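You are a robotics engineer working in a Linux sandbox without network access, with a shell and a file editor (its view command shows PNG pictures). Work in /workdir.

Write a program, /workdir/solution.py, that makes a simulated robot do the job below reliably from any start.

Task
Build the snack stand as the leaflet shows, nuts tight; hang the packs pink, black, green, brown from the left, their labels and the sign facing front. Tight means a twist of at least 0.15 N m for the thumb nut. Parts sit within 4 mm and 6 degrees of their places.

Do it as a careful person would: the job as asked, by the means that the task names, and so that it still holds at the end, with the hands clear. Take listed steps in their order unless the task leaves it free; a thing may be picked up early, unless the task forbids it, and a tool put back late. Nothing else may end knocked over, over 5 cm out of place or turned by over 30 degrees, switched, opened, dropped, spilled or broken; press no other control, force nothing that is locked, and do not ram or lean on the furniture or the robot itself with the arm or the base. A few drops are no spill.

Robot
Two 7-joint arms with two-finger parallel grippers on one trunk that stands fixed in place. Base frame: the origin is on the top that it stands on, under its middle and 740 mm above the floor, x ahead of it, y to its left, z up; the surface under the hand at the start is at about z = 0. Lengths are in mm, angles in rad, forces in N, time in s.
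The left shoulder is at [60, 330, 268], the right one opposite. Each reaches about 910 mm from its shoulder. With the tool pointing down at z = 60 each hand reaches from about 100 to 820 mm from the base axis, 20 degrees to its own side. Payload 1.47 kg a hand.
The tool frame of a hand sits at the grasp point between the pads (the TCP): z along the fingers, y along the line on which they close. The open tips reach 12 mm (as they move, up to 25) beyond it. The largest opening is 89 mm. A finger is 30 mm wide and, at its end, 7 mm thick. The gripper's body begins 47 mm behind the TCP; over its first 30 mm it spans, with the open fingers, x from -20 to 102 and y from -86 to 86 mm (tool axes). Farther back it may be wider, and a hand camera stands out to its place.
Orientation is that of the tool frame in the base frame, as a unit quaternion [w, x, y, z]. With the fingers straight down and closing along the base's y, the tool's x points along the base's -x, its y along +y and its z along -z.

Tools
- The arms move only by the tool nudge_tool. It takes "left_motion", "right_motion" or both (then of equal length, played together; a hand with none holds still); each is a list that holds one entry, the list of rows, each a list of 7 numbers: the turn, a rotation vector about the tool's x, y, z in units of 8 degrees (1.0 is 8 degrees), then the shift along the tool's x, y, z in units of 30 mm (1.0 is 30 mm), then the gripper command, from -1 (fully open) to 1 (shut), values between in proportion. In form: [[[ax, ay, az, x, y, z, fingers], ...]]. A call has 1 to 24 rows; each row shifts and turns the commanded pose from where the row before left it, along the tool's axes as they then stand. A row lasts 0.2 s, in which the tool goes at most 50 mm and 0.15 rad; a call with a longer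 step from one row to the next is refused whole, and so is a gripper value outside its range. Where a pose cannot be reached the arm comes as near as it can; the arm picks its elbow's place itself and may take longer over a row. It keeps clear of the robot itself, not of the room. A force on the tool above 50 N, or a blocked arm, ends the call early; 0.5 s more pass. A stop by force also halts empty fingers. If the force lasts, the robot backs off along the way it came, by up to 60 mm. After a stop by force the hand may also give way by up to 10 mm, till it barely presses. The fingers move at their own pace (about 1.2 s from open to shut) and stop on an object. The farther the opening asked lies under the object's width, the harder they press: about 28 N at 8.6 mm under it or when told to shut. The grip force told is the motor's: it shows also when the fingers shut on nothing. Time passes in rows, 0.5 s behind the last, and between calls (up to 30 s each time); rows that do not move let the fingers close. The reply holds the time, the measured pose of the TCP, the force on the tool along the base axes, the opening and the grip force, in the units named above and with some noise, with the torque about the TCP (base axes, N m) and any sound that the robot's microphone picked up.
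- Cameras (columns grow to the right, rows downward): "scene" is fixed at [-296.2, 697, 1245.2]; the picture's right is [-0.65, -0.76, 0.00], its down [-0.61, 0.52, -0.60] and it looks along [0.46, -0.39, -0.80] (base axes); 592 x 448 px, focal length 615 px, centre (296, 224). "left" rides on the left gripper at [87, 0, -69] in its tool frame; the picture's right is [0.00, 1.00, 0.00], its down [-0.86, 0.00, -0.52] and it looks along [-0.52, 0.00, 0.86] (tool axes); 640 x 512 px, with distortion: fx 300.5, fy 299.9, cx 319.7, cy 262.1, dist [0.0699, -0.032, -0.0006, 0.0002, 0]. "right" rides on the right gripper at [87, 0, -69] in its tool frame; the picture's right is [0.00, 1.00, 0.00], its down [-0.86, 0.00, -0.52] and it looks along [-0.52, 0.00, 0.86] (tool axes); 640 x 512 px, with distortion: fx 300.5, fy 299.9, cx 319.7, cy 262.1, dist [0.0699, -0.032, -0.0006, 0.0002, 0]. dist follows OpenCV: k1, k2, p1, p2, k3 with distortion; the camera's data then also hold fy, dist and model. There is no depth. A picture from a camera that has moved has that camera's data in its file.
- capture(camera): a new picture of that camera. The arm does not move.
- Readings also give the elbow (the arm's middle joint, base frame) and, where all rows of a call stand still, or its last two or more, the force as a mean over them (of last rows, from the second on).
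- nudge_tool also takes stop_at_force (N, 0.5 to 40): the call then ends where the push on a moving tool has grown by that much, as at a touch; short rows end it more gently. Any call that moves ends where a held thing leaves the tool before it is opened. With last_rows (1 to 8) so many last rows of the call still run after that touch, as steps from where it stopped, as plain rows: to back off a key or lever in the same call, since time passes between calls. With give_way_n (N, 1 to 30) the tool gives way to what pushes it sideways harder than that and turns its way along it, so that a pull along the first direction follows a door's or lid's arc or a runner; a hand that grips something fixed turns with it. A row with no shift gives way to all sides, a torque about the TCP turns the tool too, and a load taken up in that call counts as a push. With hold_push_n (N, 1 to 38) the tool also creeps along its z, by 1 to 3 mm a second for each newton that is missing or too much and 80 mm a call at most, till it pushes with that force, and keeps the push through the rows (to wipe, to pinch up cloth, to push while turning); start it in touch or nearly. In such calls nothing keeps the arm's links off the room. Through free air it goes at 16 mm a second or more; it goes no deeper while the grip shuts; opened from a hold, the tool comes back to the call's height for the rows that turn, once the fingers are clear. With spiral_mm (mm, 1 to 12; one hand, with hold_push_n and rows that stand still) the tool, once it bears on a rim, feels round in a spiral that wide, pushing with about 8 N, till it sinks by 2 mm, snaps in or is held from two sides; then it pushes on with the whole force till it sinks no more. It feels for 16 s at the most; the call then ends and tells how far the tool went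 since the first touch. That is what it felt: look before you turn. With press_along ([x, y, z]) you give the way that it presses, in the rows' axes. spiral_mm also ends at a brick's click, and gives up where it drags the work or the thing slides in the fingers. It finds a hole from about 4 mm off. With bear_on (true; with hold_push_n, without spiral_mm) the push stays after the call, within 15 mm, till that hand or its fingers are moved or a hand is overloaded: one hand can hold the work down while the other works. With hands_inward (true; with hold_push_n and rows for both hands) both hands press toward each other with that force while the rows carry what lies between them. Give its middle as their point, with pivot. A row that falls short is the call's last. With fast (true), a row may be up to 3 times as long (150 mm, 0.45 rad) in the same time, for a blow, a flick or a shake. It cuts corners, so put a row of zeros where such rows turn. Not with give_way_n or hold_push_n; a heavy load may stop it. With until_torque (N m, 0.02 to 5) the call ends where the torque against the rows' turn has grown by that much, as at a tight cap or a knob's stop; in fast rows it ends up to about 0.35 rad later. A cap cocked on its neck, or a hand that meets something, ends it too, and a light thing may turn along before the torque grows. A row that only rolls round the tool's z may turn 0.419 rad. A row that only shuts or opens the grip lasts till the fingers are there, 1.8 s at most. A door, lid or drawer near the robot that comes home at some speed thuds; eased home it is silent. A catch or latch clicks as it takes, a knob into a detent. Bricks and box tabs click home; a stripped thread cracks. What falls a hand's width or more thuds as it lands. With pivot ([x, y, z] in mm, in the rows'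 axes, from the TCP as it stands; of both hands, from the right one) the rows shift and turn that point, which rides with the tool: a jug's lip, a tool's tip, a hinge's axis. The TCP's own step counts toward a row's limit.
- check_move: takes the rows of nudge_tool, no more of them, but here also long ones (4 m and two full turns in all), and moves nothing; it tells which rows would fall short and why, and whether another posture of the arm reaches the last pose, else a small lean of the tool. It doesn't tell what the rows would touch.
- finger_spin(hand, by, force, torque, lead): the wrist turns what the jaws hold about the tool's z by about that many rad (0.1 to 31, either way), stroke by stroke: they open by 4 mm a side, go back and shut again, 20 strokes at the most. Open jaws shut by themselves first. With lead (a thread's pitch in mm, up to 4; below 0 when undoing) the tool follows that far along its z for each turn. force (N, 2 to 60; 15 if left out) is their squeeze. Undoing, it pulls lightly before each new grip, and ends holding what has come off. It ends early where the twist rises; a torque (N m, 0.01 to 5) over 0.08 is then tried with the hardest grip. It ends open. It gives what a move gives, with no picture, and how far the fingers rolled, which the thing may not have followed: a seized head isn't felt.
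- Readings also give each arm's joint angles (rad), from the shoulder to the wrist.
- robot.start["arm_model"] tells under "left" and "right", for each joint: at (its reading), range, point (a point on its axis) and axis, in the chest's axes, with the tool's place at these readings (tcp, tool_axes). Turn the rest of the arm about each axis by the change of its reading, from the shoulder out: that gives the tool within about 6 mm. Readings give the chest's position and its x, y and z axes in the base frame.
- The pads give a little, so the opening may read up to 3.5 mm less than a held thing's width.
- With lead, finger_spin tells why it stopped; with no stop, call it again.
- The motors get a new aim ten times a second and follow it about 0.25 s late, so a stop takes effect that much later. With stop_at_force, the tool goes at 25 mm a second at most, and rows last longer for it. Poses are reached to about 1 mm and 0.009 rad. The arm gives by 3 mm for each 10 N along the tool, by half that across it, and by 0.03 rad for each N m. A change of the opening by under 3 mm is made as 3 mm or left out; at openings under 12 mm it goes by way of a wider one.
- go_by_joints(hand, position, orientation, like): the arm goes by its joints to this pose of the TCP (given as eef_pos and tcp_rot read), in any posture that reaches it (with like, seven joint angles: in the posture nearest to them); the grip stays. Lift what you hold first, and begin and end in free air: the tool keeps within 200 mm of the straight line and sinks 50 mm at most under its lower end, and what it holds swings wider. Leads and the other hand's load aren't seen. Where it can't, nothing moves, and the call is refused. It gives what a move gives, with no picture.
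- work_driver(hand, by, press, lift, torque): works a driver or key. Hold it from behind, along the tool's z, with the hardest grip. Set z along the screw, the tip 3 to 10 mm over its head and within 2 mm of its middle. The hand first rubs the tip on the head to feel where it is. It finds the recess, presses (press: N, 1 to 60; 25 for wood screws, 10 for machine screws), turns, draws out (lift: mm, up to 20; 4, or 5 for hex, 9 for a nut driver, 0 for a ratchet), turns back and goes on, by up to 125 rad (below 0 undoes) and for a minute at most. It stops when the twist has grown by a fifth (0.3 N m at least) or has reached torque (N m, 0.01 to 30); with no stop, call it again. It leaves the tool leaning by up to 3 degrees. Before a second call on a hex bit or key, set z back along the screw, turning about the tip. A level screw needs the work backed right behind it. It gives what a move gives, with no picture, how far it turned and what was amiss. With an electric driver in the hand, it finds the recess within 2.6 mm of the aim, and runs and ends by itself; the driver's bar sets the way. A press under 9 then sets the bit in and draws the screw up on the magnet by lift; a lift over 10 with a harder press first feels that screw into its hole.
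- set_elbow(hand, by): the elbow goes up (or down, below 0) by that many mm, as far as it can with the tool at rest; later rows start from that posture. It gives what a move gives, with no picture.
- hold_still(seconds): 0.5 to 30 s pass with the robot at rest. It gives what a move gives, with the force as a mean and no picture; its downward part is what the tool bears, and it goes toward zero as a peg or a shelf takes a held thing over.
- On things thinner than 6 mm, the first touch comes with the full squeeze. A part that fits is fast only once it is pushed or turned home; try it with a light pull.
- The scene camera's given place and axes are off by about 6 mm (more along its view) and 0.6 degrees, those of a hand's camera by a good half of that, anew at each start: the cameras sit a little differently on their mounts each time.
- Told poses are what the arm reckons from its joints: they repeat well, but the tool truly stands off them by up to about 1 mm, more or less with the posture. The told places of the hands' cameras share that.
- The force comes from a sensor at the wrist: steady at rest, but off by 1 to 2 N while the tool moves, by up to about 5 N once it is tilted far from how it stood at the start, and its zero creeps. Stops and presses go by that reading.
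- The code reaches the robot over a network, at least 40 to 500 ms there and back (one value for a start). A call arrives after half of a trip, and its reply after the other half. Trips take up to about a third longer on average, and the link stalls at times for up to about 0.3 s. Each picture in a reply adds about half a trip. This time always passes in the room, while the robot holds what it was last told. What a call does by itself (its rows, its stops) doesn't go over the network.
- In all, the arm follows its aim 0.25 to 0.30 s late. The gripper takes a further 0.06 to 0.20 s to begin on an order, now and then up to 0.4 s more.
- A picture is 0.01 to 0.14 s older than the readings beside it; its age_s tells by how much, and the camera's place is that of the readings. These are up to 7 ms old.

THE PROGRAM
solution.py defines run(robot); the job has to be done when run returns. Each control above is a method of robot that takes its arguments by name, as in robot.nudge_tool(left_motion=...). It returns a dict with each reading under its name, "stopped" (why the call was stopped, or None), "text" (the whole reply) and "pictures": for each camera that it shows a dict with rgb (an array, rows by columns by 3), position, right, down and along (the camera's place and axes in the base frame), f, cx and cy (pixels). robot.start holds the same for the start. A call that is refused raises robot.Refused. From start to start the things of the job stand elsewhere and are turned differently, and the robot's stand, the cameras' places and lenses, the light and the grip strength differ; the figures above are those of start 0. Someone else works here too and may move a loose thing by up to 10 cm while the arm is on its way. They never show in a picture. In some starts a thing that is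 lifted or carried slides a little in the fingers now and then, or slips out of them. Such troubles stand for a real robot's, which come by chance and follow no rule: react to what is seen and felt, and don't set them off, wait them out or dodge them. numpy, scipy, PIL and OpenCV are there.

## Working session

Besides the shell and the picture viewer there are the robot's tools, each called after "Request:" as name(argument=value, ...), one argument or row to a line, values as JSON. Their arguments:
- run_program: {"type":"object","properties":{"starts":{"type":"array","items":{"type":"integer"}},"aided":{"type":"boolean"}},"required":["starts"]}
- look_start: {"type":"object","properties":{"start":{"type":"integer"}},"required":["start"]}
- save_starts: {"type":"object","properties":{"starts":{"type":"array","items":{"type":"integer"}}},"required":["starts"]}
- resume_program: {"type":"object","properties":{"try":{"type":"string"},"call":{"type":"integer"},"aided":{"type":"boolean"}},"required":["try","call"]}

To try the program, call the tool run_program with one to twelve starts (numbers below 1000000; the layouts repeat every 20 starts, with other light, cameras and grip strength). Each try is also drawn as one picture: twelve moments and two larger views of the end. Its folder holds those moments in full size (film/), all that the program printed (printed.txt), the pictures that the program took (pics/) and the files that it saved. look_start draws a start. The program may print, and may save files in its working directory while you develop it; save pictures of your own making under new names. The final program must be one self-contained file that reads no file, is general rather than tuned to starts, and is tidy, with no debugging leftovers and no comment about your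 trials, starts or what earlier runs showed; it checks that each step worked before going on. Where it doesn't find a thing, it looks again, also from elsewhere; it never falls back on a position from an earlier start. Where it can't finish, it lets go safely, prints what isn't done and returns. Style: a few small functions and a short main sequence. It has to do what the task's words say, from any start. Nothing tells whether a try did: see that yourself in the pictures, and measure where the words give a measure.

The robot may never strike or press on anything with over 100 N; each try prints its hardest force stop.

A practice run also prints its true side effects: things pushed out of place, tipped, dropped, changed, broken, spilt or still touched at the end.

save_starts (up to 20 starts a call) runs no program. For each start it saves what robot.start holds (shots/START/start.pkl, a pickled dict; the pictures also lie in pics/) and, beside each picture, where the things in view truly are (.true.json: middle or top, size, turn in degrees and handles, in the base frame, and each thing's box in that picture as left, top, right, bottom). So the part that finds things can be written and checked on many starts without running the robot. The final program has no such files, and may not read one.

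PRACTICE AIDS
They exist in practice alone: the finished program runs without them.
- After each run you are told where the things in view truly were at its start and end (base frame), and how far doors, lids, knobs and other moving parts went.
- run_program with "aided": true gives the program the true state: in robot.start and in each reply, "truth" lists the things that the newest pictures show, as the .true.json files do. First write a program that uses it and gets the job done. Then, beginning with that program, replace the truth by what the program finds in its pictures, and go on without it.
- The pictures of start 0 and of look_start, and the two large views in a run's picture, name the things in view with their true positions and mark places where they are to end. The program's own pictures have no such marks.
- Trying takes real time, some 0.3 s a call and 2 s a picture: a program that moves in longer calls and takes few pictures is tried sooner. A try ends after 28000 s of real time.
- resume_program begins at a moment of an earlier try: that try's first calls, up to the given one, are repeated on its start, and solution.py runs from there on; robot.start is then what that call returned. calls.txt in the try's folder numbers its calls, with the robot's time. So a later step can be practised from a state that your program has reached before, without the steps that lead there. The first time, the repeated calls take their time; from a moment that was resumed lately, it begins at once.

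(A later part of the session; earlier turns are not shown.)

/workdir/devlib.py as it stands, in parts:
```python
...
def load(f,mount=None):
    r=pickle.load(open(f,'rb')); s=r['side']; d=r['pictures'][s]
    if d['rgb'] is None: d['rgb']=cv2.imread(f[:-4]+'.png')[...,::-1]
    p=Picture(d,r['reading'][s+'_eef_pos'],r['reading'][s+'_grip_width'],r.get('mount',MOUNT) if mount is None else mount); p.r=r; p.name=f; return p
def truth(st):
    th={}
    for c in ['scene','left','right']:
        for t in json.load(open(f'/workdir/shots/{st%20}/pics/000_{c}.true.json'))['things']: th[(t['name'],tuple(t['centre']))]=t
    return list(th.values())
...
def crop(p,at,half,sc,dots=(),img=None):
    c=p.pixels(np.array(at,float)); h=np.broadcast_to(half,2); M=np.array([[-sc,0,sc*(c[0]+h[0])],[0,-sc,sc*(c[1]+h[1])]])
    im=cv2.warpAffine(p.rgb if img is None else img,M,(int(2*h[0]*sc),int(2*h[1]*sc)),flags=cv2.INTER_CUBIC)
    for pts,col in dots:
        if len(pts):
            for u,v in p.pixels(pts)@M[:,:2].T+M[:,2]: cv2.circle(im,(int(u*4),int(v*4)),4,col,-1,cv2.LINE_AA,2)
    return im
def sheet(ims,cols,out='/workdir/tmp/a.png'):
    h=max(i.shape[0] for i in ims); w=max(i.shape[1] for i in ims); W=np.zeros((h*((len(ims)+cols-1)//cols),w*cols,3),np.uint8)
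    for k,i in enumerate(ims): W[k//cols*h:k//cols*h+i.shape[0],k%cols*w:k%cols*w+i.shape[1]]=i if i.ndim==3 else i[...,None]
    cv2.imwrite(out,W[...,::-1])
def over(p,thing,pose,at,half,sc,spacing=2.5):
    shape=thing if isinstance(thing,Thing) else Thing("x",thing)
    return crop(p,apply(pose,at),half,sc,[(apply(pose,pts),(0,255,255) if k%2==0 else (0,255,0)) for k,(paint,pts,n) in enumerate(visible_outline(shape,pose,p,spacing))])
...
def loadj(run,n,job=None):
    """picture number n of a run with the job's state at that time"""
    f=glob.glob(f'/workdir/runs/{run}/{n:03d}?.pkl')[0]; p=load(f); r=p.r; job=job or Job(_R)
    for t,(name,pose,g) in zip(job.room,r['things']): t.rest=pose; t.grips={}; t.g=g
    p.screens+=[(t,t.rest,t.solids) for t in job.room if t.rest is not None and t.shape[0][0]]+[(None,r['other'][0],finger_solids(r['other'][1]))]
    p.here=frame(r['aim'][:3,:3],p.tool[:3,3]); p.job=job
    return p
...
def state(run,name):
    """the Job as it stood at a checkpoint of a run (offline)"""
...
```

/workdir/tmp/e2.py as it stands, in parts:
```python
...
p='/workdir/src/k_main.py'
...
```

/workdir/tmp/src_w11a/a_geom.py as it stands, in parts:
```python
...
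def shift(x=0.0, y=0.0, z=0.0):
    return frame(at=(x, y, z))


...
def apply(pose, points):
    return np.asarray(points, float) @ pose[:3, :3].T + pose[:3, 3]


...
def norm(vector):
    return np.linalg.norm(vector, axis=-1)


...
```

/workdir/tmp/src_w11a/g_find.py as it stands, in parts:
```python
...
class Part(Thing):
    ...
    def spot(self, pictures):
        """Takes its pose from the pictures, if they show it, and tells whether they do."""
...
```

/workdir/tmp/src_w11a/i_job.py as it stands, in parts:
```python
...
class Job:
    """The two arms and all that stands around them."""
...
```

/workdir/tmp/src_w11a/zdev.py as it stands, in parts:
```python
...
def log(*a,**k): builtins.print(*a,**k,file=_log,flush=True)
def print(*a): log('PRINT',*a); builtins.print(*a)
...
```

View /workdir/tmp/a.png

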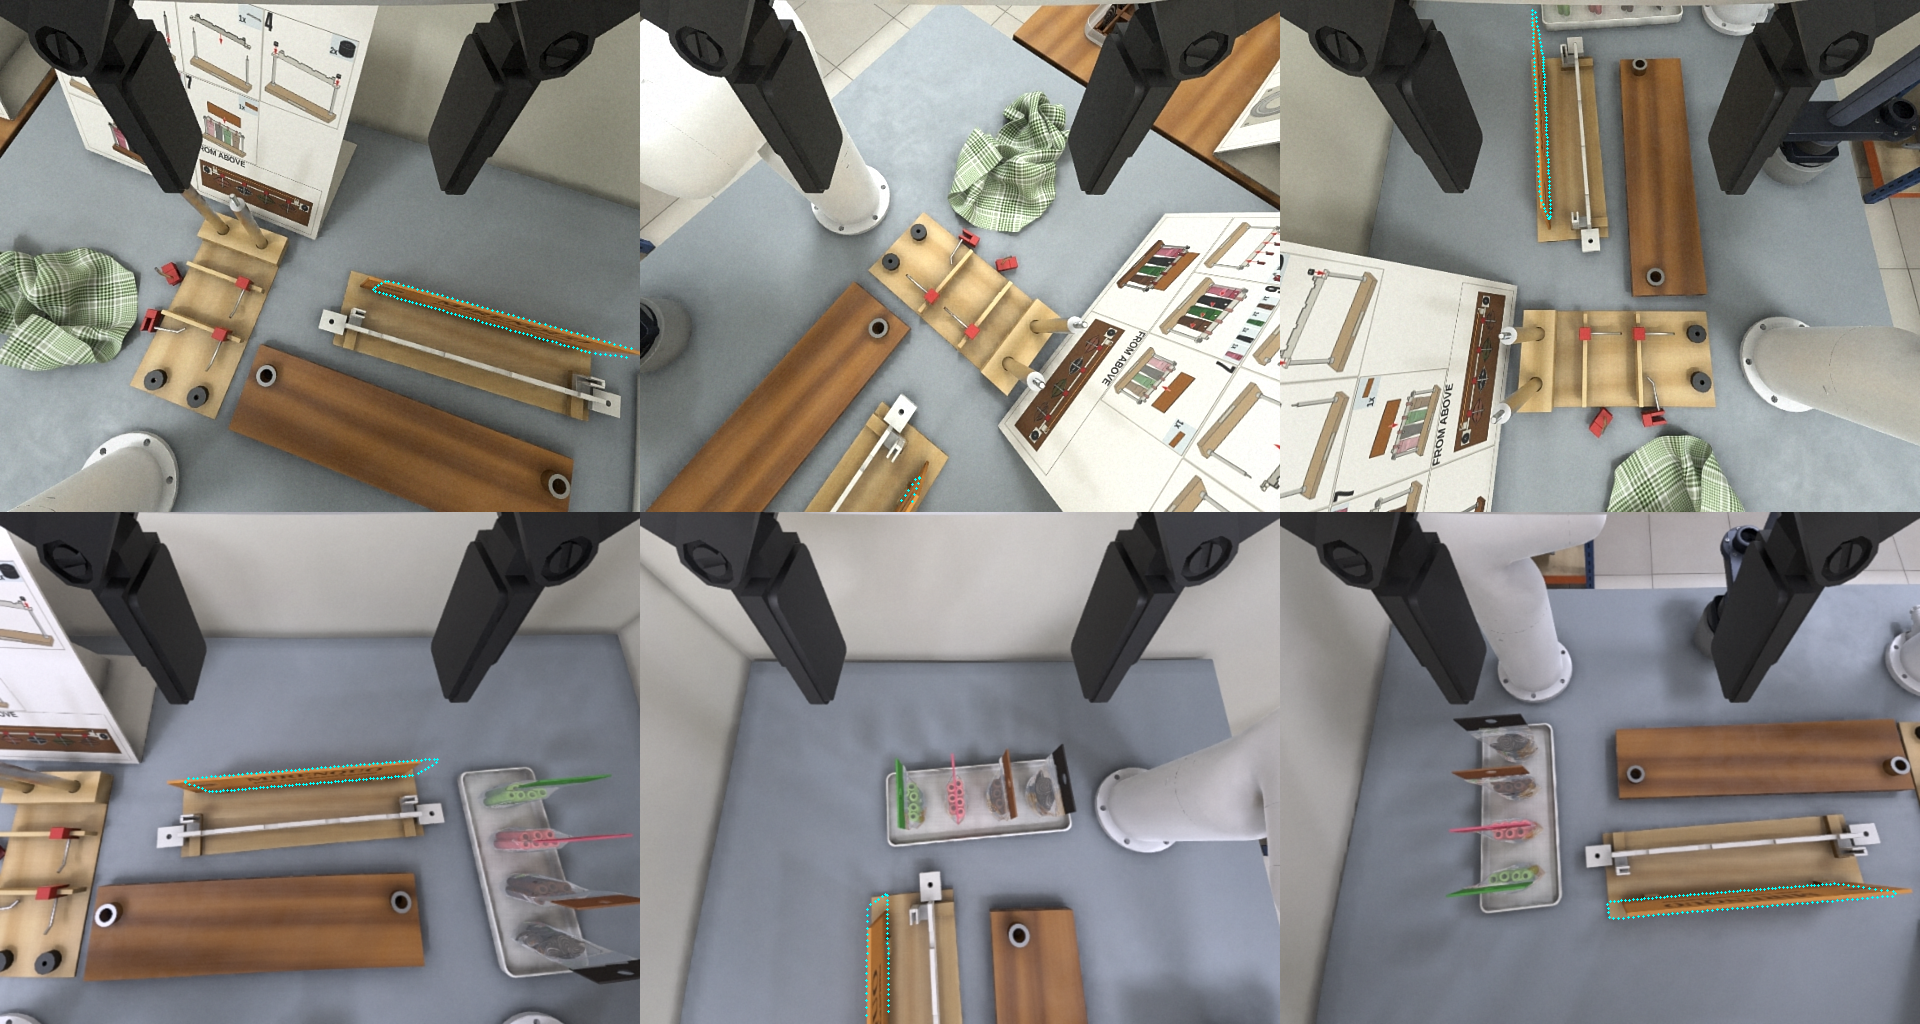

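```bash
cd /workdir && n=$(grep -n "PRINT post" runs/036_start209/log.txt | cut -d: -f1); sed -n "$((n-8)),$((n+12))p" runs/036_start209/log.txt | sed -E 's/ +/ /g' | cut -c1-230; echo ......;  n=$(grep -n "PRINT hook" runs/036_start209/log.txt | cut -d: -f1); sed -n "$((n-62)),$((n+22))p" runs/036_start209/log.txt | grep -E "\*|PRINT|stop_at" | sed -E 's/ +/ /g; s/stopped in row ([0-9]+).*/STOP\1/' | cut -c1-170
```

```text
 #53 l nudge1 t145.4 p[446. 273.9 300.3] y0.1 z[ 0.157 -0.002] w32.7/0 F[-0.4 -0.4 -0.1] M[ 0.05 -0.07 0.02] 
 #54 l go_by t147.3 p[435.2 273.8 216.4] y-5.8 z[-0.002 0. ] w32.7/0 F[-0.5 -0.2 0. ] M[ 0.04 -0.09 0.01] [ 1.2 -0.5 -1. 2.3 -0.5 1.2 -2.7] 
 #55 picture 055l
 * post check [435.4 274. 3.5] y-5.8 z[-0.002 0. ] 0.81 [-0.009 0. 0.011 0.037 -0.068 -0. ]
 #56 l nudge4 t149.7 p[434.9 274.1 196.5] y-5.8 z[0. 0.002] w32.7/0 F[-0.4 -0.6 0.5] M[ 0.1 -0.07 0.01] {'stop_at_force': 6} 
 #57 l nudge9 t152.6 p[435.1 274.2 171.5] y-5.8 z[0. 0.] w32.7/0 F[-0.2 -0.3 0.3] M[ 0.05 -0.04 0.01] {'stop_at_force': 6} 
 #58 l nudge1 t154.3 p[435.1 274.2 171.4] y-5.8 z[0. 0.] w15.9/28 F[-0.2 -0.4 0.2] M[ 0.06 -0.02 0.01] 
 #59 l nudge9 t156.3 p[434.1 274.1 215.5] y-5.8 z[0. 0.] w5.7/26 F[-0.7 -0.5 -0.9] M[ 0.08 -0.11 0. ] stopped in row 6 (left hand): the held thing left the tool; the commanded pose is now the measured one 
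PRINT post: it slipped from the left hand
 #60 l nudge24 t158.1 p[434.6 273.9 206.7] y-5.8 z[0.002 0.002] w5.7/26 F[-0.2 0. 0.4] M[ 0.07 -0.1 0.01] {'stop_at_force': 3} stopped in row 4 (left hand): the force on the tool changed by as much as was asked; the commanded pose
 #61 l nudge1 t159.7 p[434.6 274. 206.6] y-5.8 z[0.002 0.002] w15.9/0 F[-0.4 -0.1 0. ] M[ 0.02 -0.06 0.01] 
 #62 l nudge13 t163.3 p[434.1 274.5 266.8] y-5.8 z[0.002 0.002] w15.9/0 F[-0.4 -0.7 0. ] M[ 0.11 -0.06 0. ] {'stop_at_force': 10} 
 #63 l go_by t168.7 p[159.8 329.6 599.6] y-119.9 z[-0. 0.004] w15.9/0 F[ 0. -0.3 0. ] M[0.06 0. 0. ] [-0. -0.6 0. 1.3 0. 2.4 1. ] 
 #64 l nudge1 t170.8 p[159.9 329.7 599.4] y-120.0 z[-0. 0.004] w88.5/0 F[ 0. -0.1 0. ] M[0.02 0. 0. ] 
 #65 l go_by t175.6 p[365. 215. 379.9] y44.9 z[-0.195 -0.196] w88.5/0 F[-0.8 -0.4 0.2] M[ 0.09 -0.15 0.02] [ 0.3 -0.4 -0.1 2. 0.2 1.7 -2.1] 
 #66 picture 066l
 #67 l go_by t179.6 p[272. 307.4 379. ] y155.0 z[ 0.254 -0.117] w88.5/0 F[-0.8 -0.7 0.4] M[ 0.1 -0.11 0.07] [ 0. -1.1 -0. 2.5 0.1 1.5 -0.4] 
 #68 picture 068l
 #69 l go_by t184.8 p[356.7 232.1 379.2] y-65.1 z[-0.115 0.25 ] w88.5/0 F[-0.5 -0.3 -0.1] M[ 0.06 -0.06 -0.03] [ 0.4 -0.4 0.1 2. -0.2 1.8 2.4] 
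 #70 picture 070l
 #71 l go_by t188.1 p[160. 329.8 600.2] y-119.9 z[ 0.005 -0.001] w88.5/0 F[-0.5 0. -0.2] M[ 0.02 -0.1 0. ] [ 0.2 -0.7 -0. 1.3 -0. 2.4 1.2] 
......
 #349 l nudge23 t1044.6 p[267. 33.8 221.8] y88.8 z[ 0.012 -0.679] w14.7/27 F[-0.4 -0.5 1.4] M[ 0.02 -0.04 -0.02] {'stop_at_force': 3.5} 
 * enter -0.78
 #350 l nudge8 t1046.2 p[266.9 33.8 221.5] y88.8 z[ 0.012 -0.679] w14.7/28 F[-0.6 -0.6 1. ] M[ 0.09 -0.05 0.01] {'stop_at_force': 3} STOP3
 * felt 2.91
 #353 l nudge11 t1050.6 p[267.6 38.6 221.2] y88.9 z[ 0.011 -0.676] w14.7/28 F[-1. 1.2 -0.3] M[ 0.19 -0.06 -0.02] {'stop_at_force': 3.5} STOP6
 * enter 5.7
 #356 l nudge11 t1056.0 p[267.3 38.8 220.7] y88.8 z[ 0.011 -0.678] w14.7/28 F[-0.7 -0.3 0.4] M[ 0.21 -0.04 0.01] {'stop_at_force': 3.5} STOP7
 * enter 5.2
 #359 l nudge11 t1060.2 p[267.3 39.6 221.6] y88.8 z[ 0.013 -0.68 ] w14.7/28 F[-0.4 -3.5 0. ] M[ 0.06 -0.09 0.04] {'stop_at_force': 3.5} STOP5
 * enter 6.1
 #362 l nudge12 t1064.8 p[267.7 37.4 221.7] y88.8 z[ 0.012 -0.679] w14.7/28 F[-0.6 -0.8 1.1] M[ 0.1 -0.06 0.01] {'stop_at_force': 3.5} STOP7
 * enter 6.2
 #365 l nudge12 t1069.7 p[267.4 39.6 221.8] y88.8 z[ 0.013 -0.68 ] w14.7/27 F[-0.1 -3.7 -0.5] M[ 0.06 -0.06 0.02] {'stop_at_force': 3.5} STOP7
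 * enter 6.3
 #368 l nudge12 t1074.4 p[268.1 36.1 221.7] y88.8 z[ 0.012 -0.679] w14.7/28 F[-0.5 -0.9 1.4] M[ 0.13 -0.04 -0.01] {'stop_at_force': 3.5} STOP7
 * enter 6.2
 #371 l nudge12 t1079.1 p[268. 40.1 222.2] y88.9 z[ 0.014 -0.681] w14.7/28 F[-0.6 -3.7 0. ] M[ 0.07 -0.1 0.06] {'stop_at_force': 3.5} STOP7
 * enter 6.7
 #374 l nudge12 t1083.8 p[268.3 39.2 221.7] y88.9 z[ 0.016 -0.679] w14.7/28 F[-0.7 -0.8 1. ] M[ 0.14 -0.08 0.05] {'stop_at_force': 3.5} STOP7
 * enter 6.2
 #377 l nudge12 t1088.4 p[269. 38.5 221.7] y88.8 z[ 0.012 -0.679] w14.7/28 F[-0.7 -0.5 1. ] M[ 0.1 -0.08 0.04] {'stop_at_force': 3.5} STOP7
 * enter 6.2
 #380 l nudge12 t1092.9 p[268.3 40.5 220.8] y89.0 z[ 0.015 -0.678] w14.7/28 F[-1.1 -0.7 -0.2] M[ 0.18 -0.13 0.08] {'stop_at_force': 3.5} STOP6
 * enter 5.3
 #383 l nudge11 t1097.4 p[269.2 37.6 221.4] y88.8 z[ 0.012 -0.679] w14.7/28 F[-0.6 -0.5 1.1] M[ 0.06 -0.04 0. ] {'stop_at_force': 3.5} STOP7
 * enter 5.9
 #386 l nudge11 t1101.9 p[268.7 40.6 220.8] y89.0 z[ 0.015 -0.678] w14.7/28 F[-1.1 -1.6 0. ] M[ 0.15 -0.12 0.09] {'stop_at_force': 3.5} STOP7
 * enter 5.3
 #389 l nudge11 t1106.7 p[269.3 36.5 221.6] y88.9 z[ 0.013 -0.68 ] w14.7/28 F[-0.8 -0.5 1.5] M[ 0.16 -0.08 0.05] {'stop_at_force': 3.5} STOP7
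 * enter 6.1
 #392 l nudge12 t1111.3 p[268.6 40.9 221.3] y88.9 z[ 0.014 -0.681] w14.7/28 F[-0.8 -4. -0.5] M[ 0.07 -0.13 0.08] {'stop_at_force': 3.5} STOP7
 * enter 5.8
PRINT hook: the hook doesn't go in
 #394 l nudge12 t1115.8 p[269.5 43.4 270. ] y88.8 z[ 0.015 -0.68 ] w14.7/27 F[-0.6 -0.2 0.3] M[ 0.12 -0.12 0.09] {'stop_at_force': 12} 
 * re-based [-0.23 -2.77 -1.079 0.065 0.176 -0.139]
 * hook in hand [266.8 41.6 226.5] y-0.1 z[-0.006 -0.006] 0.72 [ 1.155 0.072 -0.979 -0.137 -0.372 -1.331]
 * rail check [269. -24.6 177.6] y-1.0 z[-0.037 0.001] 0.88 [ 2.426 2.172 0.057 0.007 -0.802 0.039]
 #398 l nudge24 t1124.9 p[267.5 36.3 226.2] y86.4 z[ 0.029 -0.679] w14.7/28 F[-1.2 -0.6 -0.2] M[ 0.19 -0.11 0.12] {'stop_at_force': 3.5} STOP23
 * enter 2.1
 #399 l nudge12 t1126.6 p[267.7 36.3 226.1] y86.4 z[ 0.029 -0.681] w14.7/28 F[-1.4 -0.6 0.8] M[ 0.18 -0.08 0.1 ] {'stop_at_force': 3} STOP4
 * felt 6.0
 #402 l nudge11 t1130.7 p[268.1 41.1 227.5] y86.2 z[ 0.028 -0.683] w14.7/28 F[-0.6 -0.8 0. ] M[ 0.11 -0.1 0.07] {'stop_at_force': 3.5} STOP5
 * enter 7.4
 #405 l nudge13 t1136.7 p[267.7 39.7 221.6] y86.2 z[ 0.028 -0.683] w14.7/28 F[-0.8 -0.2 0.9] M[ 0.12 -0.13 0.09] {'stop_at_force': 3.5} STOP13
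 * enter 1.5
```

```bash
cd /workdir && n=$(grep -n "PRINT thumb" runs/036_start214/log.txt | cut -d: -f1); sed -n "$((n-14)),$((n+1))p" runs/036_start214/log.txt | sed -E 's/ +/ /g' | cut -c1-200; echo ......;  n=$(grep -n "PRINT green" runs/036_start214/log.txt | cut -d: -f1); sed -n "$((n-9)),$((n+5))p" runs/036_start214/log.txt | sed -E 's/ +/ /g' | cut -c1-220; grep -h "twist" runs/036_*/log.txt | awk '{printf $3" "}'
```

```text
 * round up hook [224. 321. 20.] [224.5 319.9 5. ] y-139.2 z[-0.037 0.083] 0.5
 * round up hook [290. 202. 19.] [289.4 202.5 3.9] y-0.3 z[ 0.028 -0.026] 0.5
 * round up hook [290. 364. 11.] [291.4 348.4 11.8] y-174.7 z[-0.104 0.991] 0.5
 #124 l nudge1 t305.0 p[186.3 243.8 163.6] y179.9 z[-0.156 0. ] w36.0/0 F[-0.8 -0.1 -0.1] M[ 0.02 -0.1 0.02] 
 * plan seat 0 25.6 [187.7 239.3 33. ] y-55.0 z[-0.121 0.166] [ 237.1 -271.7 220.6] y103.5 z[ 0.05 -0.201]
 #125 l nudge1 t306.6 p[186.3 243.8 163.6] y179.9 z[-0.156 0. ] w36.0/0 F[-0.8 -0.2 -0.1] M[ 0.04 -0.1 0.02] 
 #126 l go_by t308.9 p[187.4 239.1 97.8] y124.9 z[-0.124 0.166] w36.0/0 F[-0.5 0. 0.1] M[ 0.01 -0.09 0. ] [ 1.7 -1.6 -1.1 3. -1. 1.8 0.6] 
 #127 picture 127l
 * thumb nut check [185.4 242.4 4.1] y45.2 z[0.001 0.005] 0.86 [-0.162 -0.925 -0.013 -0.04 0.006 0.166]
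 #128 l nudge9 t312.4 p[188.2 238.9 58.1] y125.1 z[-0.125 0.166] w36.0/0 F[-0.8 -0.1 0. ] M[ 0.01 -0.13 0.01] {'stop_at_force': 6} 
 #129 l nudge9 t315.1 p[188.1 238.3 33.2] y125.1 z[-0.124 0.167] w36.0/0 F[-0.7 0.1 0.1] M[-0.02 -0.11 0. ] {'stop_at_force': 6} 
 #130 l nudge1 t316.9 p[188.1 238.3 33.2] y125.1 z[-0.124 0.167] w0.0/23 F[-0.6 -0.1 0.1] M[ 0.02 -0.09 0.01] 
 #131 l nudge1 t318.8 p[188.1 238.3 33.2] y125.1 z[-0.123 0.165] w36.0/0 F[-0.7 0. 0. ] M[ 0. -0.1 0.01] 
 #132 l nudge6 t321.0 p[188.7 238.2 98.9] y125.1 z[-0.123 0.165] w36.0/0 F[-0.4 0. -0.2] M[ 0.01 -0.06 0. ] 
PRINT thumb nut: the thumb nut was missed
 #133 l nudge13 t324.6 p[188.6 237.7 157.7] y125.1 z[-0.123 0.165] w36.0/0 F[-0.7 -0.1 -0.2] M[ 0.02 -0.1 -0.01] {'stop_at_force': 10} 
......
 #548 l go_by t1467.5 p[159.9 329.6 600.3] y-120.0 z[0.004 0. ] w14.1/0 F[-0.4 0. -0.1] M[-0.01 -0.07 0. ] [-0. -0.6 0. 1.3 0. 2.4 1. ] 
 #549 r nudge1 t1469.1 p[ 253.1 -103.7 257.3] y-87.5 z[ 0.007 -0.01 ] w20.0/0 F[ 0.3 -0.5 0. ] M[0.09 0.05 0.01] 
 #550 r go_by t1473.0 p[ 362.5 -459. 198.4] y75.8 z[-0.015 0.009] w20.0/0 F[ 0.3 -0.4 -0.3] M[0.06 0.05 0.01] [-0.4 -0.4 -0. 2.5 -0. 1. 1.4] 
 #551 picture 551r
 * green pack check [ 368.5 -434.2 135.5] y-14.3 z[ 0.006 -0.002] 0.87 [ 0.071 0.162 -0.009 0.135 -0.567 -0.002]
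 #552 r nudge5 t1475.6 p[ 362.4 -458.8 178.1] y76.0 z[-0.012 -0.001] w20.0/0 F[ 0.5 -0.5 0. ] M[0.08 0.08 0.01] {'stop_at_force': 6} 
 #553 r nudge9 t1478.4 p[ 362.2 -458.5 152.5] y75.9 z[-0.012 -0.001] w20.0/0 F[ 0.5 -0.5 0.1] M[0.09 0.08 0.01] {'stop_at_force': 6} 
 #554 r nudge1 t1480.1 p[ 362.1 -458.5 152.5] y75.9 z[-0.001 0.002] w1.9/24 F[ 0.5 -0.5 0.1] M[0.07 0.06 0.01] 
 #555 r nudge17 t1481.9 p[ 361.4 -458.3 204.4] y75.9 z[-0.001 0.002] w0.0/23 F[ 0.6 -0.7 -0.2] M[0.11 0.09 0.01] stopped in row 6 (right hand): the held thing left the tool; the commanded pose is now the measured one 
PRINT green pack: it slipped from the right hand
 #556 r nudge1 t1483.5 p[ 361.5 -458.4 204.4] y75.9 z[-0.001 0.002] w14.1/0 F[ 0.6 -0.6 -0.1] M[0.1 0.09 0.01] 
 #557 r nudge12 t1486.8 p[ 361.7 -458.8 264.9] y75.9 z[-0.001 0.002] w14.1/0 F[ 0.6 -0.5 -0.1] M[0.08 0.09 0.01] {'stop_at_force': 10} 
 #558 r go_by t1489.5 p[ 159.3 -330.1 599.8] y120.2 z[-0.001 -0.002] w14.1/0 F[ 0.3 -0.3 -0.2] M[0.06 0.05 0.01] [-0. -0.6 0. 1.3 0. 2.5 1. ] 
 #559 l nudge1 t1491.7 p[160.1 329.6 600.1] y-120.2 z[0.002 0.001] w88.8/0 F[-0.5 0. 0.1] M[-0.01 -0.07 0. ] 
 #560 l go_by t1496.1 p[342.5 229.9 378.9] y70.0 z[-0.094 -0.257] w88.8/0 F[-0.8 -0.1 0.1] M[ 0.01 -0.1 0.03] [ 0.2 -0.6 -0.1 2.1 0.2 1.6 -1.7] 
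0.25 0.32 0.33 0.33 0.28 0.3 0.31 0.23 0.34 0.34 0.31 0.32 0.29 0.38 0.37 0.29 0.29 0.31 0.37 0.3 0.29 0.29 0.27 0.3 
```

```bash
cd /workdir && n=$(grep -n "PRINT hook" runs/036_start209/log.txt | cut -d: -f1); sed -n "$((n-100)),$((n-62))p" runs/036_start209/log.txt | grep -v "round up" | sed -E 's/ +/ /g; s/stopped in row ([0-9]+).*/STOP\1/' | cut -c1-190; grep -h -E "felt" runs/03[46]_*/log.txt | awk '{printf $3" "}'
```

```text
 #320 l nudge7 t959.6 p[393.4 294.6 65.7] y-6.2 z[0.048 0.005] w24.0/0 F[-0.3 -0.9 0.1] M[ 0.14 -0.07 0.01] {'stop_at_force': 6} 
 #321 l nudge9 t962.3 p[393.5 295. 40.9] y-6.1 z[0.048 0.005] w24.0/0 F[-0.2 -0.9 0.1] M[ 0.14 -0.05 0.02] {'stop_at_force': 6} 
 #322 l nudge1 t963.9 p[393.5 294.8 41. ] y-6.2 z[0.048 0.005] w15.3/28 F[-0.1 -1. 0.3] M[ 0.14 -0.04 0.01] 
 #323 l nudge7 t966.4 p[393.3 295.2 65. ] y-6.2 z[0.048 0.005] w15.3/28 F[-0.1 -0.6 0. ] M[ 0.08 -0.03 0. ] 
 #324 l nudge2 t967.9 p[393.4 294.7 115. ] y-6.1 z[0.048 0.005] w15.3/28 F[-0.4 -0.3 0.1] M[ 0.06 -0.08 0.01] 
 #325 l go_by t974.5 p[447.3 285.2 111.7] y-66.1 z[ 0.001 -0.003] w15.3/28 F[0.1 0.2 0.2] M[-0.02 -0.01 0. ] [ 0.2 -0.1 -0.1 2.5 -0. 0.7 2.1] 
 #326 picture 326l
 * hook in hand [453.8 270.7 84.8] y-156.1 z[-0.406 0.914] 0.54 [ 1.649 -0.209 -0.738 -0.527 -0.998 0.163]
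 * hook slid? [454.5 270. 82. ] y-155.2 z[-0.419 0.907] 0.55 0.6 [-1.179 -0.013 0.949 -0.315 2.783 -0.694]
 #327 l nudge2 t977.2 p[438.4 306.5 80.7] y-66.0 z[-0.015 0.01 ] w15.3/28 F[-0.3 -0.6 -0.2] M[ 0.1 -0.07 0. ] 
 #328 l nudge17 t981.2 p[438.4 306.4 68.1] y-66.0 z[-0.014 0.011] w15.3/28 F[-0.5 -0.5 0.4] M[ 0.1 -0.1 0.01] {'stop_at_force': 2.5} STOP15
 #329 l nudge1 t982.5 p[438.5 306.4 68.1] y-66.0 z[-0.015 0.01 ] w24.3/0 F[-0.6 -0.7 0.3] M[ 0.11 -0.1 0.01] 
 #330 l nudge5 t984.5 p[437.4 306.5 127.9] y-66.0 z[-0.014 0.011] w24.3/0 F[-0.4 -0.8 0. ] M[ 0.13 -0.08 -0.01] 
 #331 l go_by t986.5 p[438.6 307.1 195.4] y-89.8 z[ 0.002 -0.151] w24.3/0 F[-0.5 -0.9 0. ] M[ 0.15 -0.11 0.01] [-0. -0.3 -0. 2.4 0.2 1. 1.5] 
 #332 picture 332l
 #333 l go_by t991.5 p[438.2 305.6 195. ] y90.0 z[0.001 0.156] w24.3/0 F[-0.2 -0.3 0.1] M[ 0.04 -0.04 -0.01] [ 0.1 -0.2 0. 2.4 -0.2 1. -1.3] 
 #334 picture 334l
 #335 l go_by t995.0 p[437.3 305.8 194.7] y-0.0 z[0.156 0.002] w24.3/0 F[-0.3 -0.5 0.3] M[ 0.06 -0.05 0.03] [ 0.9 -0.5 -0.8 2.5 -0.5 0.9 -2.7] 
 #336 picture 336l
 #337 l nudge1 t1009.8 p[437.5 305.9 195. ] y0.1 z[0.156 0.002] w27.3/0 F[-0.3 -0.3 0.4] M[ 0.03 -0.05 0.02] 
 * plan seat 0 14.6 [431.9 320.9 60.2] y113.3 z[ 0.278 -0.658] [267.1 38.8 212.2] y-92.5 z[ 0.004 -0.707]
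 #338 l nudge1 t1015.2 p[437.5 305.9 194.9] y0.1 z[0.156 0.002] w24.3/0 F[-0.2 -0.4 0.5] M[ 0.04 -0.04 0.02] 
 #339 l go_by t1020.5 p[432.3 320.9 105.5] y-66.5 z[ 0.277 -0.657] w24.3/0 F[-0.5 -0.7 0. ] M[ 0.11 -0.12 0.12] [-0.2 -0.1 -0.2 2.6 1.1 0.9 0.8] 
 #340 picture 340l
 * hook check [444.3 292.6 38.6] y-156.0 z[-0.407 0.913] 0.61 [-0.366 -0.051 1.538 -0.191 0.918 -1.075]
 #341 l nudge5 t1023.1 p[430.7 321.6 85.5] y-66.7 z[ 0.299 -0.647] w24.3/0 F[-0.2 -0.6 0.7] M[ 0.16 -0.05 0.09] {'stop_at_force': 6} 
 #342 l nudge9 t1025.9 p[431.5 322.2 60.9] y-66.7 z[ 0.299 -0.647] w24.3/0 F[-0.7 -0.4 0.8] M[ 0.15 -0.1 0.13] {'stop_at_force': 6} 
 #343 l nudge1 t1027.6 p[431.4 322.2 60.8] y-66.7 z[ 0.299 -0.647] w15.3/28 F[-0.6 -0.4 0.8] M[ 0.15 -0.1 0.13] 
 #344 l nudge7 t1030.0 p[431.4 322.9 84.2] y-66.6 z[ 0.299 -0.646] w15.3/28 F[-0.4 -0.6 0.3] M[ 0.13 -0.08 0.11] 
 #345 l nudge2 t1031.4 p[431.3 322.8 114.7] y-66.7 z[ 0.299 -0.647] w15.3/28 F[-0.2 -0.6 0.1] M[ 0.11 -0.06 0.08] 
 #346 l go_by t1036.3 p[267.9 63.1 256.9] y87.4 z[ 0. -0.709] w14.7/28 F[-0.3 -0.7 0.2] M[ 0.17 -0.09 0.06] [ 0.5 -0.8 0.1 2.8 0.9 0.9 -1.6] 
 #347 picture 347l
 * hook in hand [268.1 39.1 225.5] y-1.9 z[-0.024 0.042] 0.68 [ 0.432 -0.204 0.719 -0.548 2.381 0.646]
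 * hook slid? [267.7 39.6 224. ] y-0.1 z[-0.013 0.016] 0.67 0.69 [-0.004 0.569 1.531 0.264 0.901 -1.116]
 * rail check [266.5 -26.7 177.5] y-1.0 z[-0.023 0. ] 0.9 [-0.159 -0.57 0.114 0.001 0.045 0.063]
 #348 l nudge2 t1039.0 p[265.9 33.1 258.7] y89.0 z[ 0.015 -0.678] w14.7/28 F[-0.2 -0.3 0.4] M[ 0.13 -0.09 0.06] 
-0.2 0.14 1.53 0.64 0.15 0.48 3.08 3.0 0.86 2.01 1.04 1.13 1.02 0.31 0.5 0.96 3.04 1.34 0.25 3.72 0.1 1.15 0.86 1.12 2.97 0.59 1.06 0.37 1.05 0.69 0.75 0.9 0.93 0.41 1.33 0.84 0.79 1.09 0.59 -0.29 -0.36 0.09 0.81 0.83 0.96 0.61 2.63 1.68 1.37 0.11 0.98 2.71 3.03 0.81 0.54 1.3 0.91 0.75 1.26 0.82 1.81 0.82 -0.11 0.14 0.85 0.81 2.91 6.0 1.22 1.59 0.9 0.62 0.2 0.48 1.69 0.8 0.42 0.4 0.64 1.49 0.66 1.41 1.6 1.31 1.4 0.51 1.32 1.06 0.9 1.23 0.77 1.01 1.15 0.79 
```

```bash
cd /workdir && cat > tmp/t1.py <<'EOF'
from devlib import *
ims=[]
for n in (340,347,396):
    try: p=loadj('036_start209',n)
    except IndexError: continue
    job=p.job
    h=[t for t in job.hooks if t.g] or [min(job.hooks,key=lambda t:norm(t.rest[:3,3]-(444,292,38)))]
    h=h[0]
    ims.append(over(p,h,h.rest,(0,0,15),70,4)); ims.append(crop(p,apply(h.rest,(0,0,15)),70,4))
sheet(ims[::2]+ims[1::2],len(ims)//2)
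EOF
ls runs/036_start209/39*.png; ./py tmp/t1.py
```

```text
runs/036_start209/396l.png
```

View /workdir/tmp/a.png

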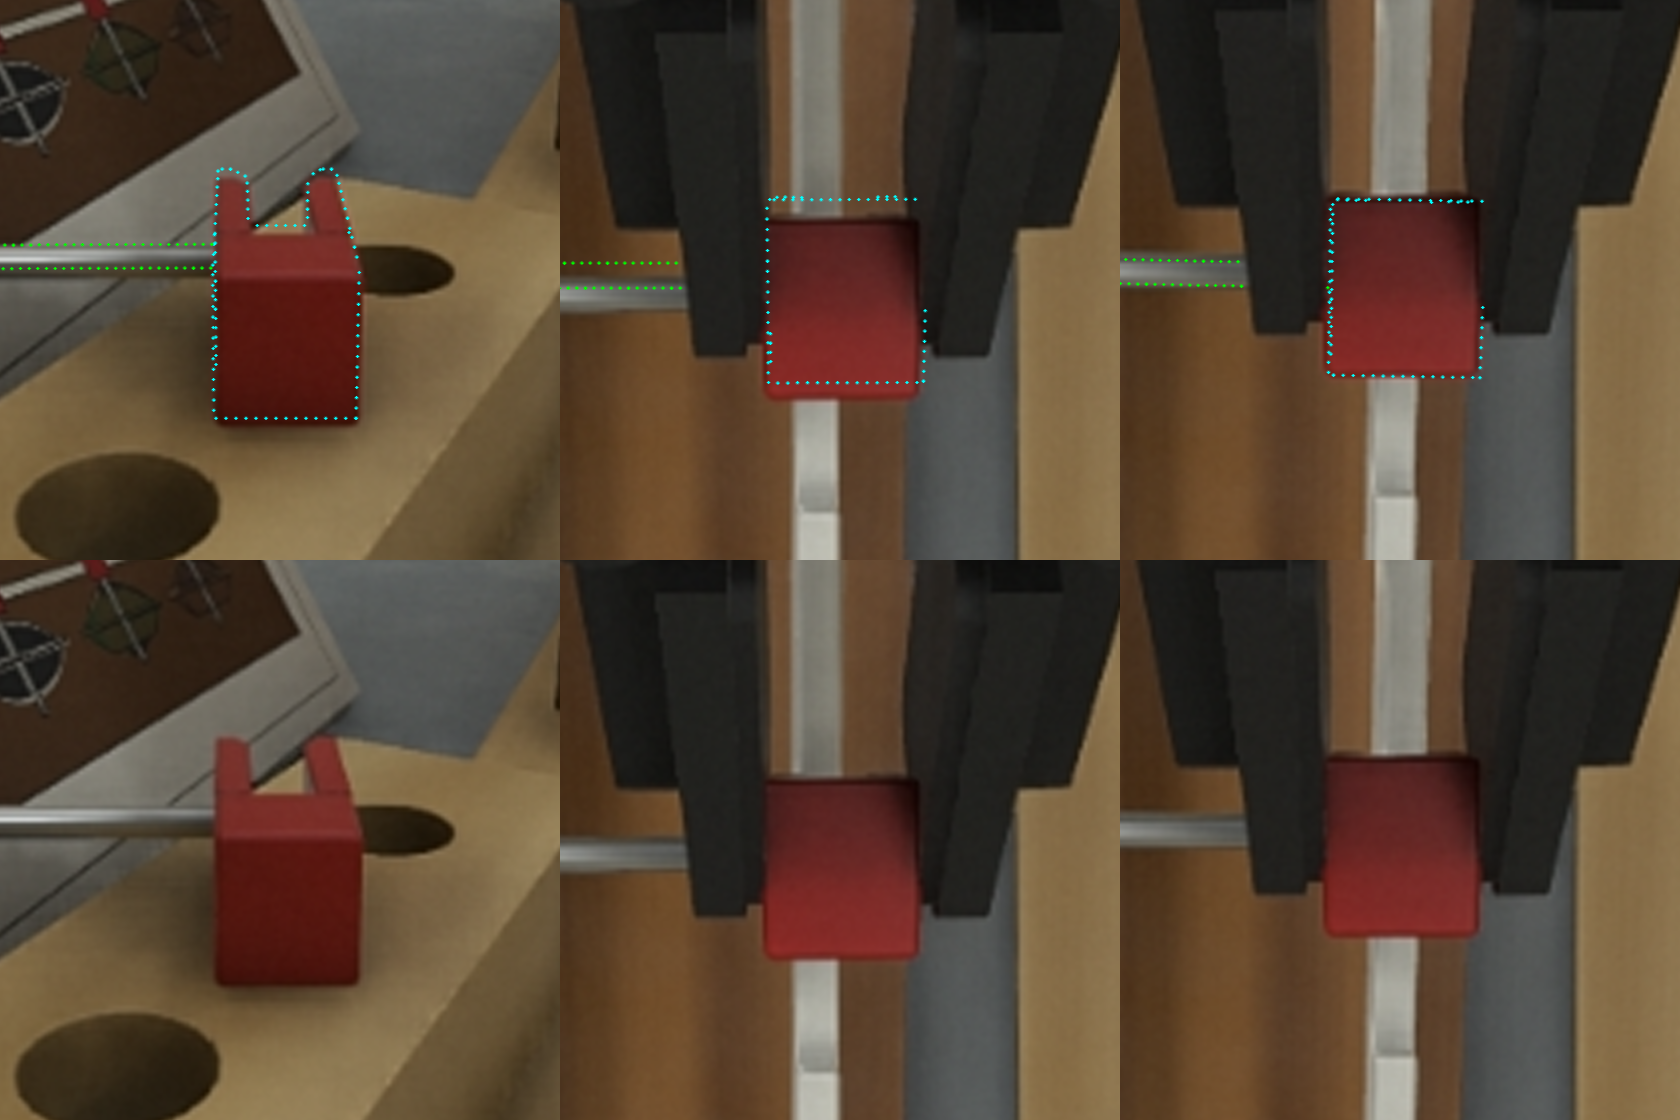

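```bash
cd /workdir && cat > tmp/t2.py <<'EOF'
from devlib import *
import devlib as D
runs=sorted(glob.glob('/workdir/runs/03[346]_start*'))[int(sys.argv[1])::2]
for run in runs:
    st=int(run.split('start')[1]); name=run.split('/')[-1]
    if not os.path.exists(run+'/state_s0.pkl'): continue
    s=state(name,'s0'); P={'l':[],'r':[]}
    for f in sorted(glob.glob(run+'/0[0-3]??.pkl')):
        if len(P[f[-5]])<3:
            p=load(f,getattr(s,'left' if f[-5]=='l' else 'right').mount)
            if p.opening>50: P[f[-5]].append(p)
    pics=P['l']+P['r']; t=[t for t in truth(st) if 'sign' in t['name']][0]; out=[]
    for ways in ([shift(z=5)],[shift(0,y,5) for y in (0,-15,15,-30,30,-45,45)]):
        job=Job(D._R); job.sign.ways=ways; sc=[]
        D.note=lambda *a: sc.append(a[-1])
        t0=time.time(); ok=job.sign.spot(pics)
        out.append(f"{(job.sign.rest[:2,3]-t['centre'][:2]).round(1) if ok else None} {np.round(sc,2)} {time.time()-t0:.0f}s")
    print(name,*out,flush=True)
EOF
./py tmp/t2.py 0 > tmp/o0.txt 2>&1 & ./py tmp/t2.py 1 > tmp/o1.txt 2>&1; wait; sort tmp/o0.txt tmp/o1.txt
```

```text
033_start160 [2.1 0.1] [0.84] 0s [2.1 0.1] [0.84] 0s
033_start161 [ 1.6 -0.3] [0.76] 0s [ 1.6 -0.3] [0.77] 1s
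033_start162 [ 1.2 -1.7] [0.76] 0s [ 1.2 -1.7] [0.76] 0s
033_start166 [0.3 0.7] [0.71] 0s [0.3 0.6] [0.71] 0s
033_start167 [ 0.9 -0. ] [0.75] 0s [ 0.9 -0. ] [0.75] 0s
033_start168 [ 1.3 -1.4] [0.68] 0s [ 1.3 -1.4] [0.68] 0s
033_start169 [2.2 1.2] [0.74] 0s [2.2 1.2] [0.74] 1s
033_start170 [1.1 0.5] [0.77] 0s [1.1 0.5] [0.77] 0s
033_start171 [2.8 0.4] [0.62] 0s [0.5 0.7] [0.7] 1s
033_start173 [ 1.4 -0.1] [0.75] 0s [ 1.4 -0.1] [0.75] 1s
033_start174 [ 1.5 -0.7] [0.73] 0s [ 1.5 -0.7] [0.73] 1s
033_start177 [ 1.5 -2.3] [0.76] 0s [ 1.5 -2.4] [0.77] 0s
034_start181 [0.6 0.5] [0.72] 0s [0.6 0.5] [0.72] 0s
034_start183 [1.6 1.1] [0.76] 0s [1.6 1. ] [0.77] 1s
034_start184 [ 0.8 -0.3] [0.69] 0s [ 0.9 -0.3] [0.7] 0s
034_start185 [  2.9 -20.1] [0.58] 0s [1.4 0.7] [0.71] 1s
034_start189 [0.8 0.4] [0.76] 0s [0.8 0.4] [0.76] 0s
034_start190 [1.3 0.8] [0.71] 0s [1.3 0.8] [0.73] 0s
034_start193 [1.7 0.9] [0.81] 0s [1.7 0.9] [0.81] 0s
034_start194 [1.8 0.8] [0.71] 0s [1.9 0.8] [0.71] 0s
034_start195 [ 1.3 -0.6] [0.76] 0s [ 1.3 -0.6] [0.76] 0s
034_start196 [ 1.7 -1.8] [0.66] 0s [ 1.7 -1.9] [0.66] 0s
034_start198 [0.8 0.9] [0.75] 0s [0.8 0.9] [0.75] 0s
036_start200 [ 0.8 -0.1] [0.84] 0s [ 0.8 -0.1] [0.84] 0s
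036_start201 [0.5 0.9] [0.75] 0s [0.5 0.9] [0.75] 1s
036_start204 [0.7 0.1] [0.68] 0s [0.7 0.1] [0.68] 0s
036_start205 [  3.9 -20.7] [0.   0.59] 0s [2.2 0.3] [0.   0.73] 1s
036_start207 [1.1 0.4] [0.74] 0s [1.1 0.4] [0.74] 1s
036_start209 [1.8 0.7] [0.74] 0s [1.8 0.7] [0.74] 0s
036_start210 [1.1 0.1] [0.72] 0s [1.1 0.1] [0.72] 0s
036_start212 [1.9 0.1] [0.73] 0s [ 1.7 -0.2] [0.73] 0s
036_start213 [1.1 0.8] [0.8] 0s [1.1 0.7] [0.8] 0s
036_start214 [1.5 0.7] [0.75] 0s [1.5 0.7] [0.75] 1s
036_start217 [ 1.7 -1.7] [0.78] 0s [ 1.7 -1.7] [0.79] 1s
036_start219 [2.  0.2] [0.8] 0s [2.  0.2] [0.8] 0s
```

```bash
cd /workdir && cat > tmp/t3.py <<'EOF'
from devlib import *
import re
names={'base':'stand base','rail':'notched','pink pack':'pink','black pack':'spiral','green pack':'green','brown pack':'chocolate'}
res={}
for run in sorted(glob.glob('/workdir/runs/03[346]_start*')):
    if not os.path.exists(run+'/state_s0.pkl'): continue
    st=int(run.split('start')[1]); s=state(run.split('/')[-1],'s0'); txt=open(run+'/log.txt').read().split('== s0')[0]
    for t in s.room[3:]:
        m=re.findall(r'\* '+t.name+r' spot (\d+) .*\] ([0-9.]+)\n',txt)
        if not m: continue
        tr=[x for x in truth(st) if names.get(t.name,'???') in x['name']]
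        if t.name=='parts board': e=norm(t.rest[:2,3]-np.mean([x['centre'] for x in truth(st) if x['name']=='post'],0)[:2])
        else: e=norm((t.rest@shift(6*(t.name=='rail')))[:2,3]-tr[0]['centre'][:2]) if tr else 0
        res.setdefault(t.name,[]).append((float(m[-1][1]),len(m),round(e,1),st))
for k,v in res.items():
    print(k,'lowest',sorted(v)[:4],'worst err',sorted(v,key=lambda x:-x[2])[:3],'retries',[(x[3],x[1]) for x in v if x[1]>1])
EOF
./py tmp/t3.py | sed 's/np.float64//g'
echo; for r in runs/03[46]_*; do grep -E "\* .* check " $r/log.txt | sed -E 's/^ *\* (.*) check .*\] ([0-9.]+) \[.*/\1|\2/' | sed "s#\$#|${r##*start}#"; done | sort -t'|' -k1,1 -k2,2n | awk -F'|' '{n[$1]++; if(n[$1]<=6) s[$1]=s[$1]" "$2"@"$3} END{for(k in s) print k, n[k], s[k]}'
```

```text
base lowest [(0.79, 1, (0.5), 160), (0.79, 1, (0.5), 166), (0.82, 1, (1.0), 184), (0.83, 1, (1.4), 200)] worst err [(0.86, 1, (2.1), 162), (0.87, 1, (1.9), 168), (0.87, 1, (1.6), 174)] retries []
parts board lowest [(0.65, 1, (1.0), 173), (0.67, 1, (1.7), 204), (0.68, 1, (1.2), 213), (0.69, 1, (0.7), 207)] worst err [(0.76, 1, (2.3), 171), (0.75, 1, (2.2), 181), (0.72, 1, (2.0), 201)] retries []
rail lowest [(0.79, 2, (11.6), 169), (0.81, 1, (0.1), 173), (0.81, 1, (1.0), 174), (0.82, 1, (0.4), 194)] worst err [(0.79, 2, (11.6), 169), (0.84, 1, (1.5), 162), (0.85, 1, (1.3), 168)] retries [(169, 2)]
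sign lowest [(0.58, 1, 0, 185), (0.59, 2, 0, 205), (0.62, 1, 0, 171), (0.66, 1, 0, 196)] worst err [(0.84, 1, 0, 160), (0.76, 1, 0, 161), (0.76, 1, 0, 162)] retries [(205, 2)]
leaflet lowest [(0.83, 1, 0, 173), (0.83, 1, 0, 204), (0.85, 1, 0, 185), (0.85, 1, 0, 210)] worst err [(0.96, 1, 0, 160), (0.93, 1, 0, 161), (0.9, 1, 0, 162)] retries [(196, 2)]
pink pack lowest [(0.81, 1, (1.2), 184), (0.82, 1, (0.7), 212), (0.82, 1, (1.1), 201), (0.84, 1, (0.1), 207)] worst err [(0.84, 1, (1.5), 193), (0.84, 1, (1.2), 162), (0.81, 1, (1.2), 184)] retries []
black pack lowest [(0.78, 1, (0.6), 177), (0.81, 1, (0.8), 168), (0.81, 1, (0.8), 183), (0.81, 1, (1.0), 174)] worst err [(0.82, 1, (1.5), 184), (0.88, 1, (1.5), 205), (0.89, 1, (1.4), 212)] retries []
green pack lowest [(0.8, 1, (1.4), 201), (0.81, 1, (1.3), 184), (0.83, 1, (0.2), 204), (0.83, 1, (0.5), 207)] worst err [(0.85, 1, (1.7), 166), (0.84, 1, (1.7), 169), (0.83, 1, (1.6), 174)] retries []
brown pack lowest [(0.78, 1, (1.2), 201), (0.8, 1, (0.9), 207), (0.8, 1, (1.1), 193), (0.81, 1, (0.7), 167)] worst err [(0.85, 1, (2.8), 200), (0.84, 1, (2.4), 162), (0.86, 1, (1.4), 219)] retries []

brown pack 46  0.58@213 0.6@198 0.6@212 0.61@195 0.62@201 0.63@181
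socket 46  0.75@181 0.75@181 0.77@183 0.77@194 0.77@207 0.77@214
pink pack 46  0.73@184 0.74@181 0.74@214 0.75@200 0.76@195 0.76@219
hook 297  0.43@194 0.45@214 0.5@214 0.53@189 0.54@194 0.54@213
rail 269  0.59@219 0.61@195 0.62@181 0.62@214 0.65@210 0.65@210
green pack 48  0.57@214 0.6@194 0.62@181 0.64@185 0.67@183 0.71@195
thumb nut 188  0.59@183 0.59@185 0.59@193 0.59@195 0.6@183 0.6@183
black pack 47  0.69@190 0.71@207 0.76@193 0.76@210 0.77@181 0.77@193
post 188  0.55@181 0.57@181 0.57@183 0.57@183 0.58@181 0.59@198
sign 69  0.58@183 0.59@214 0.6@181 0.61@196 0.61@219 0.62@204
```

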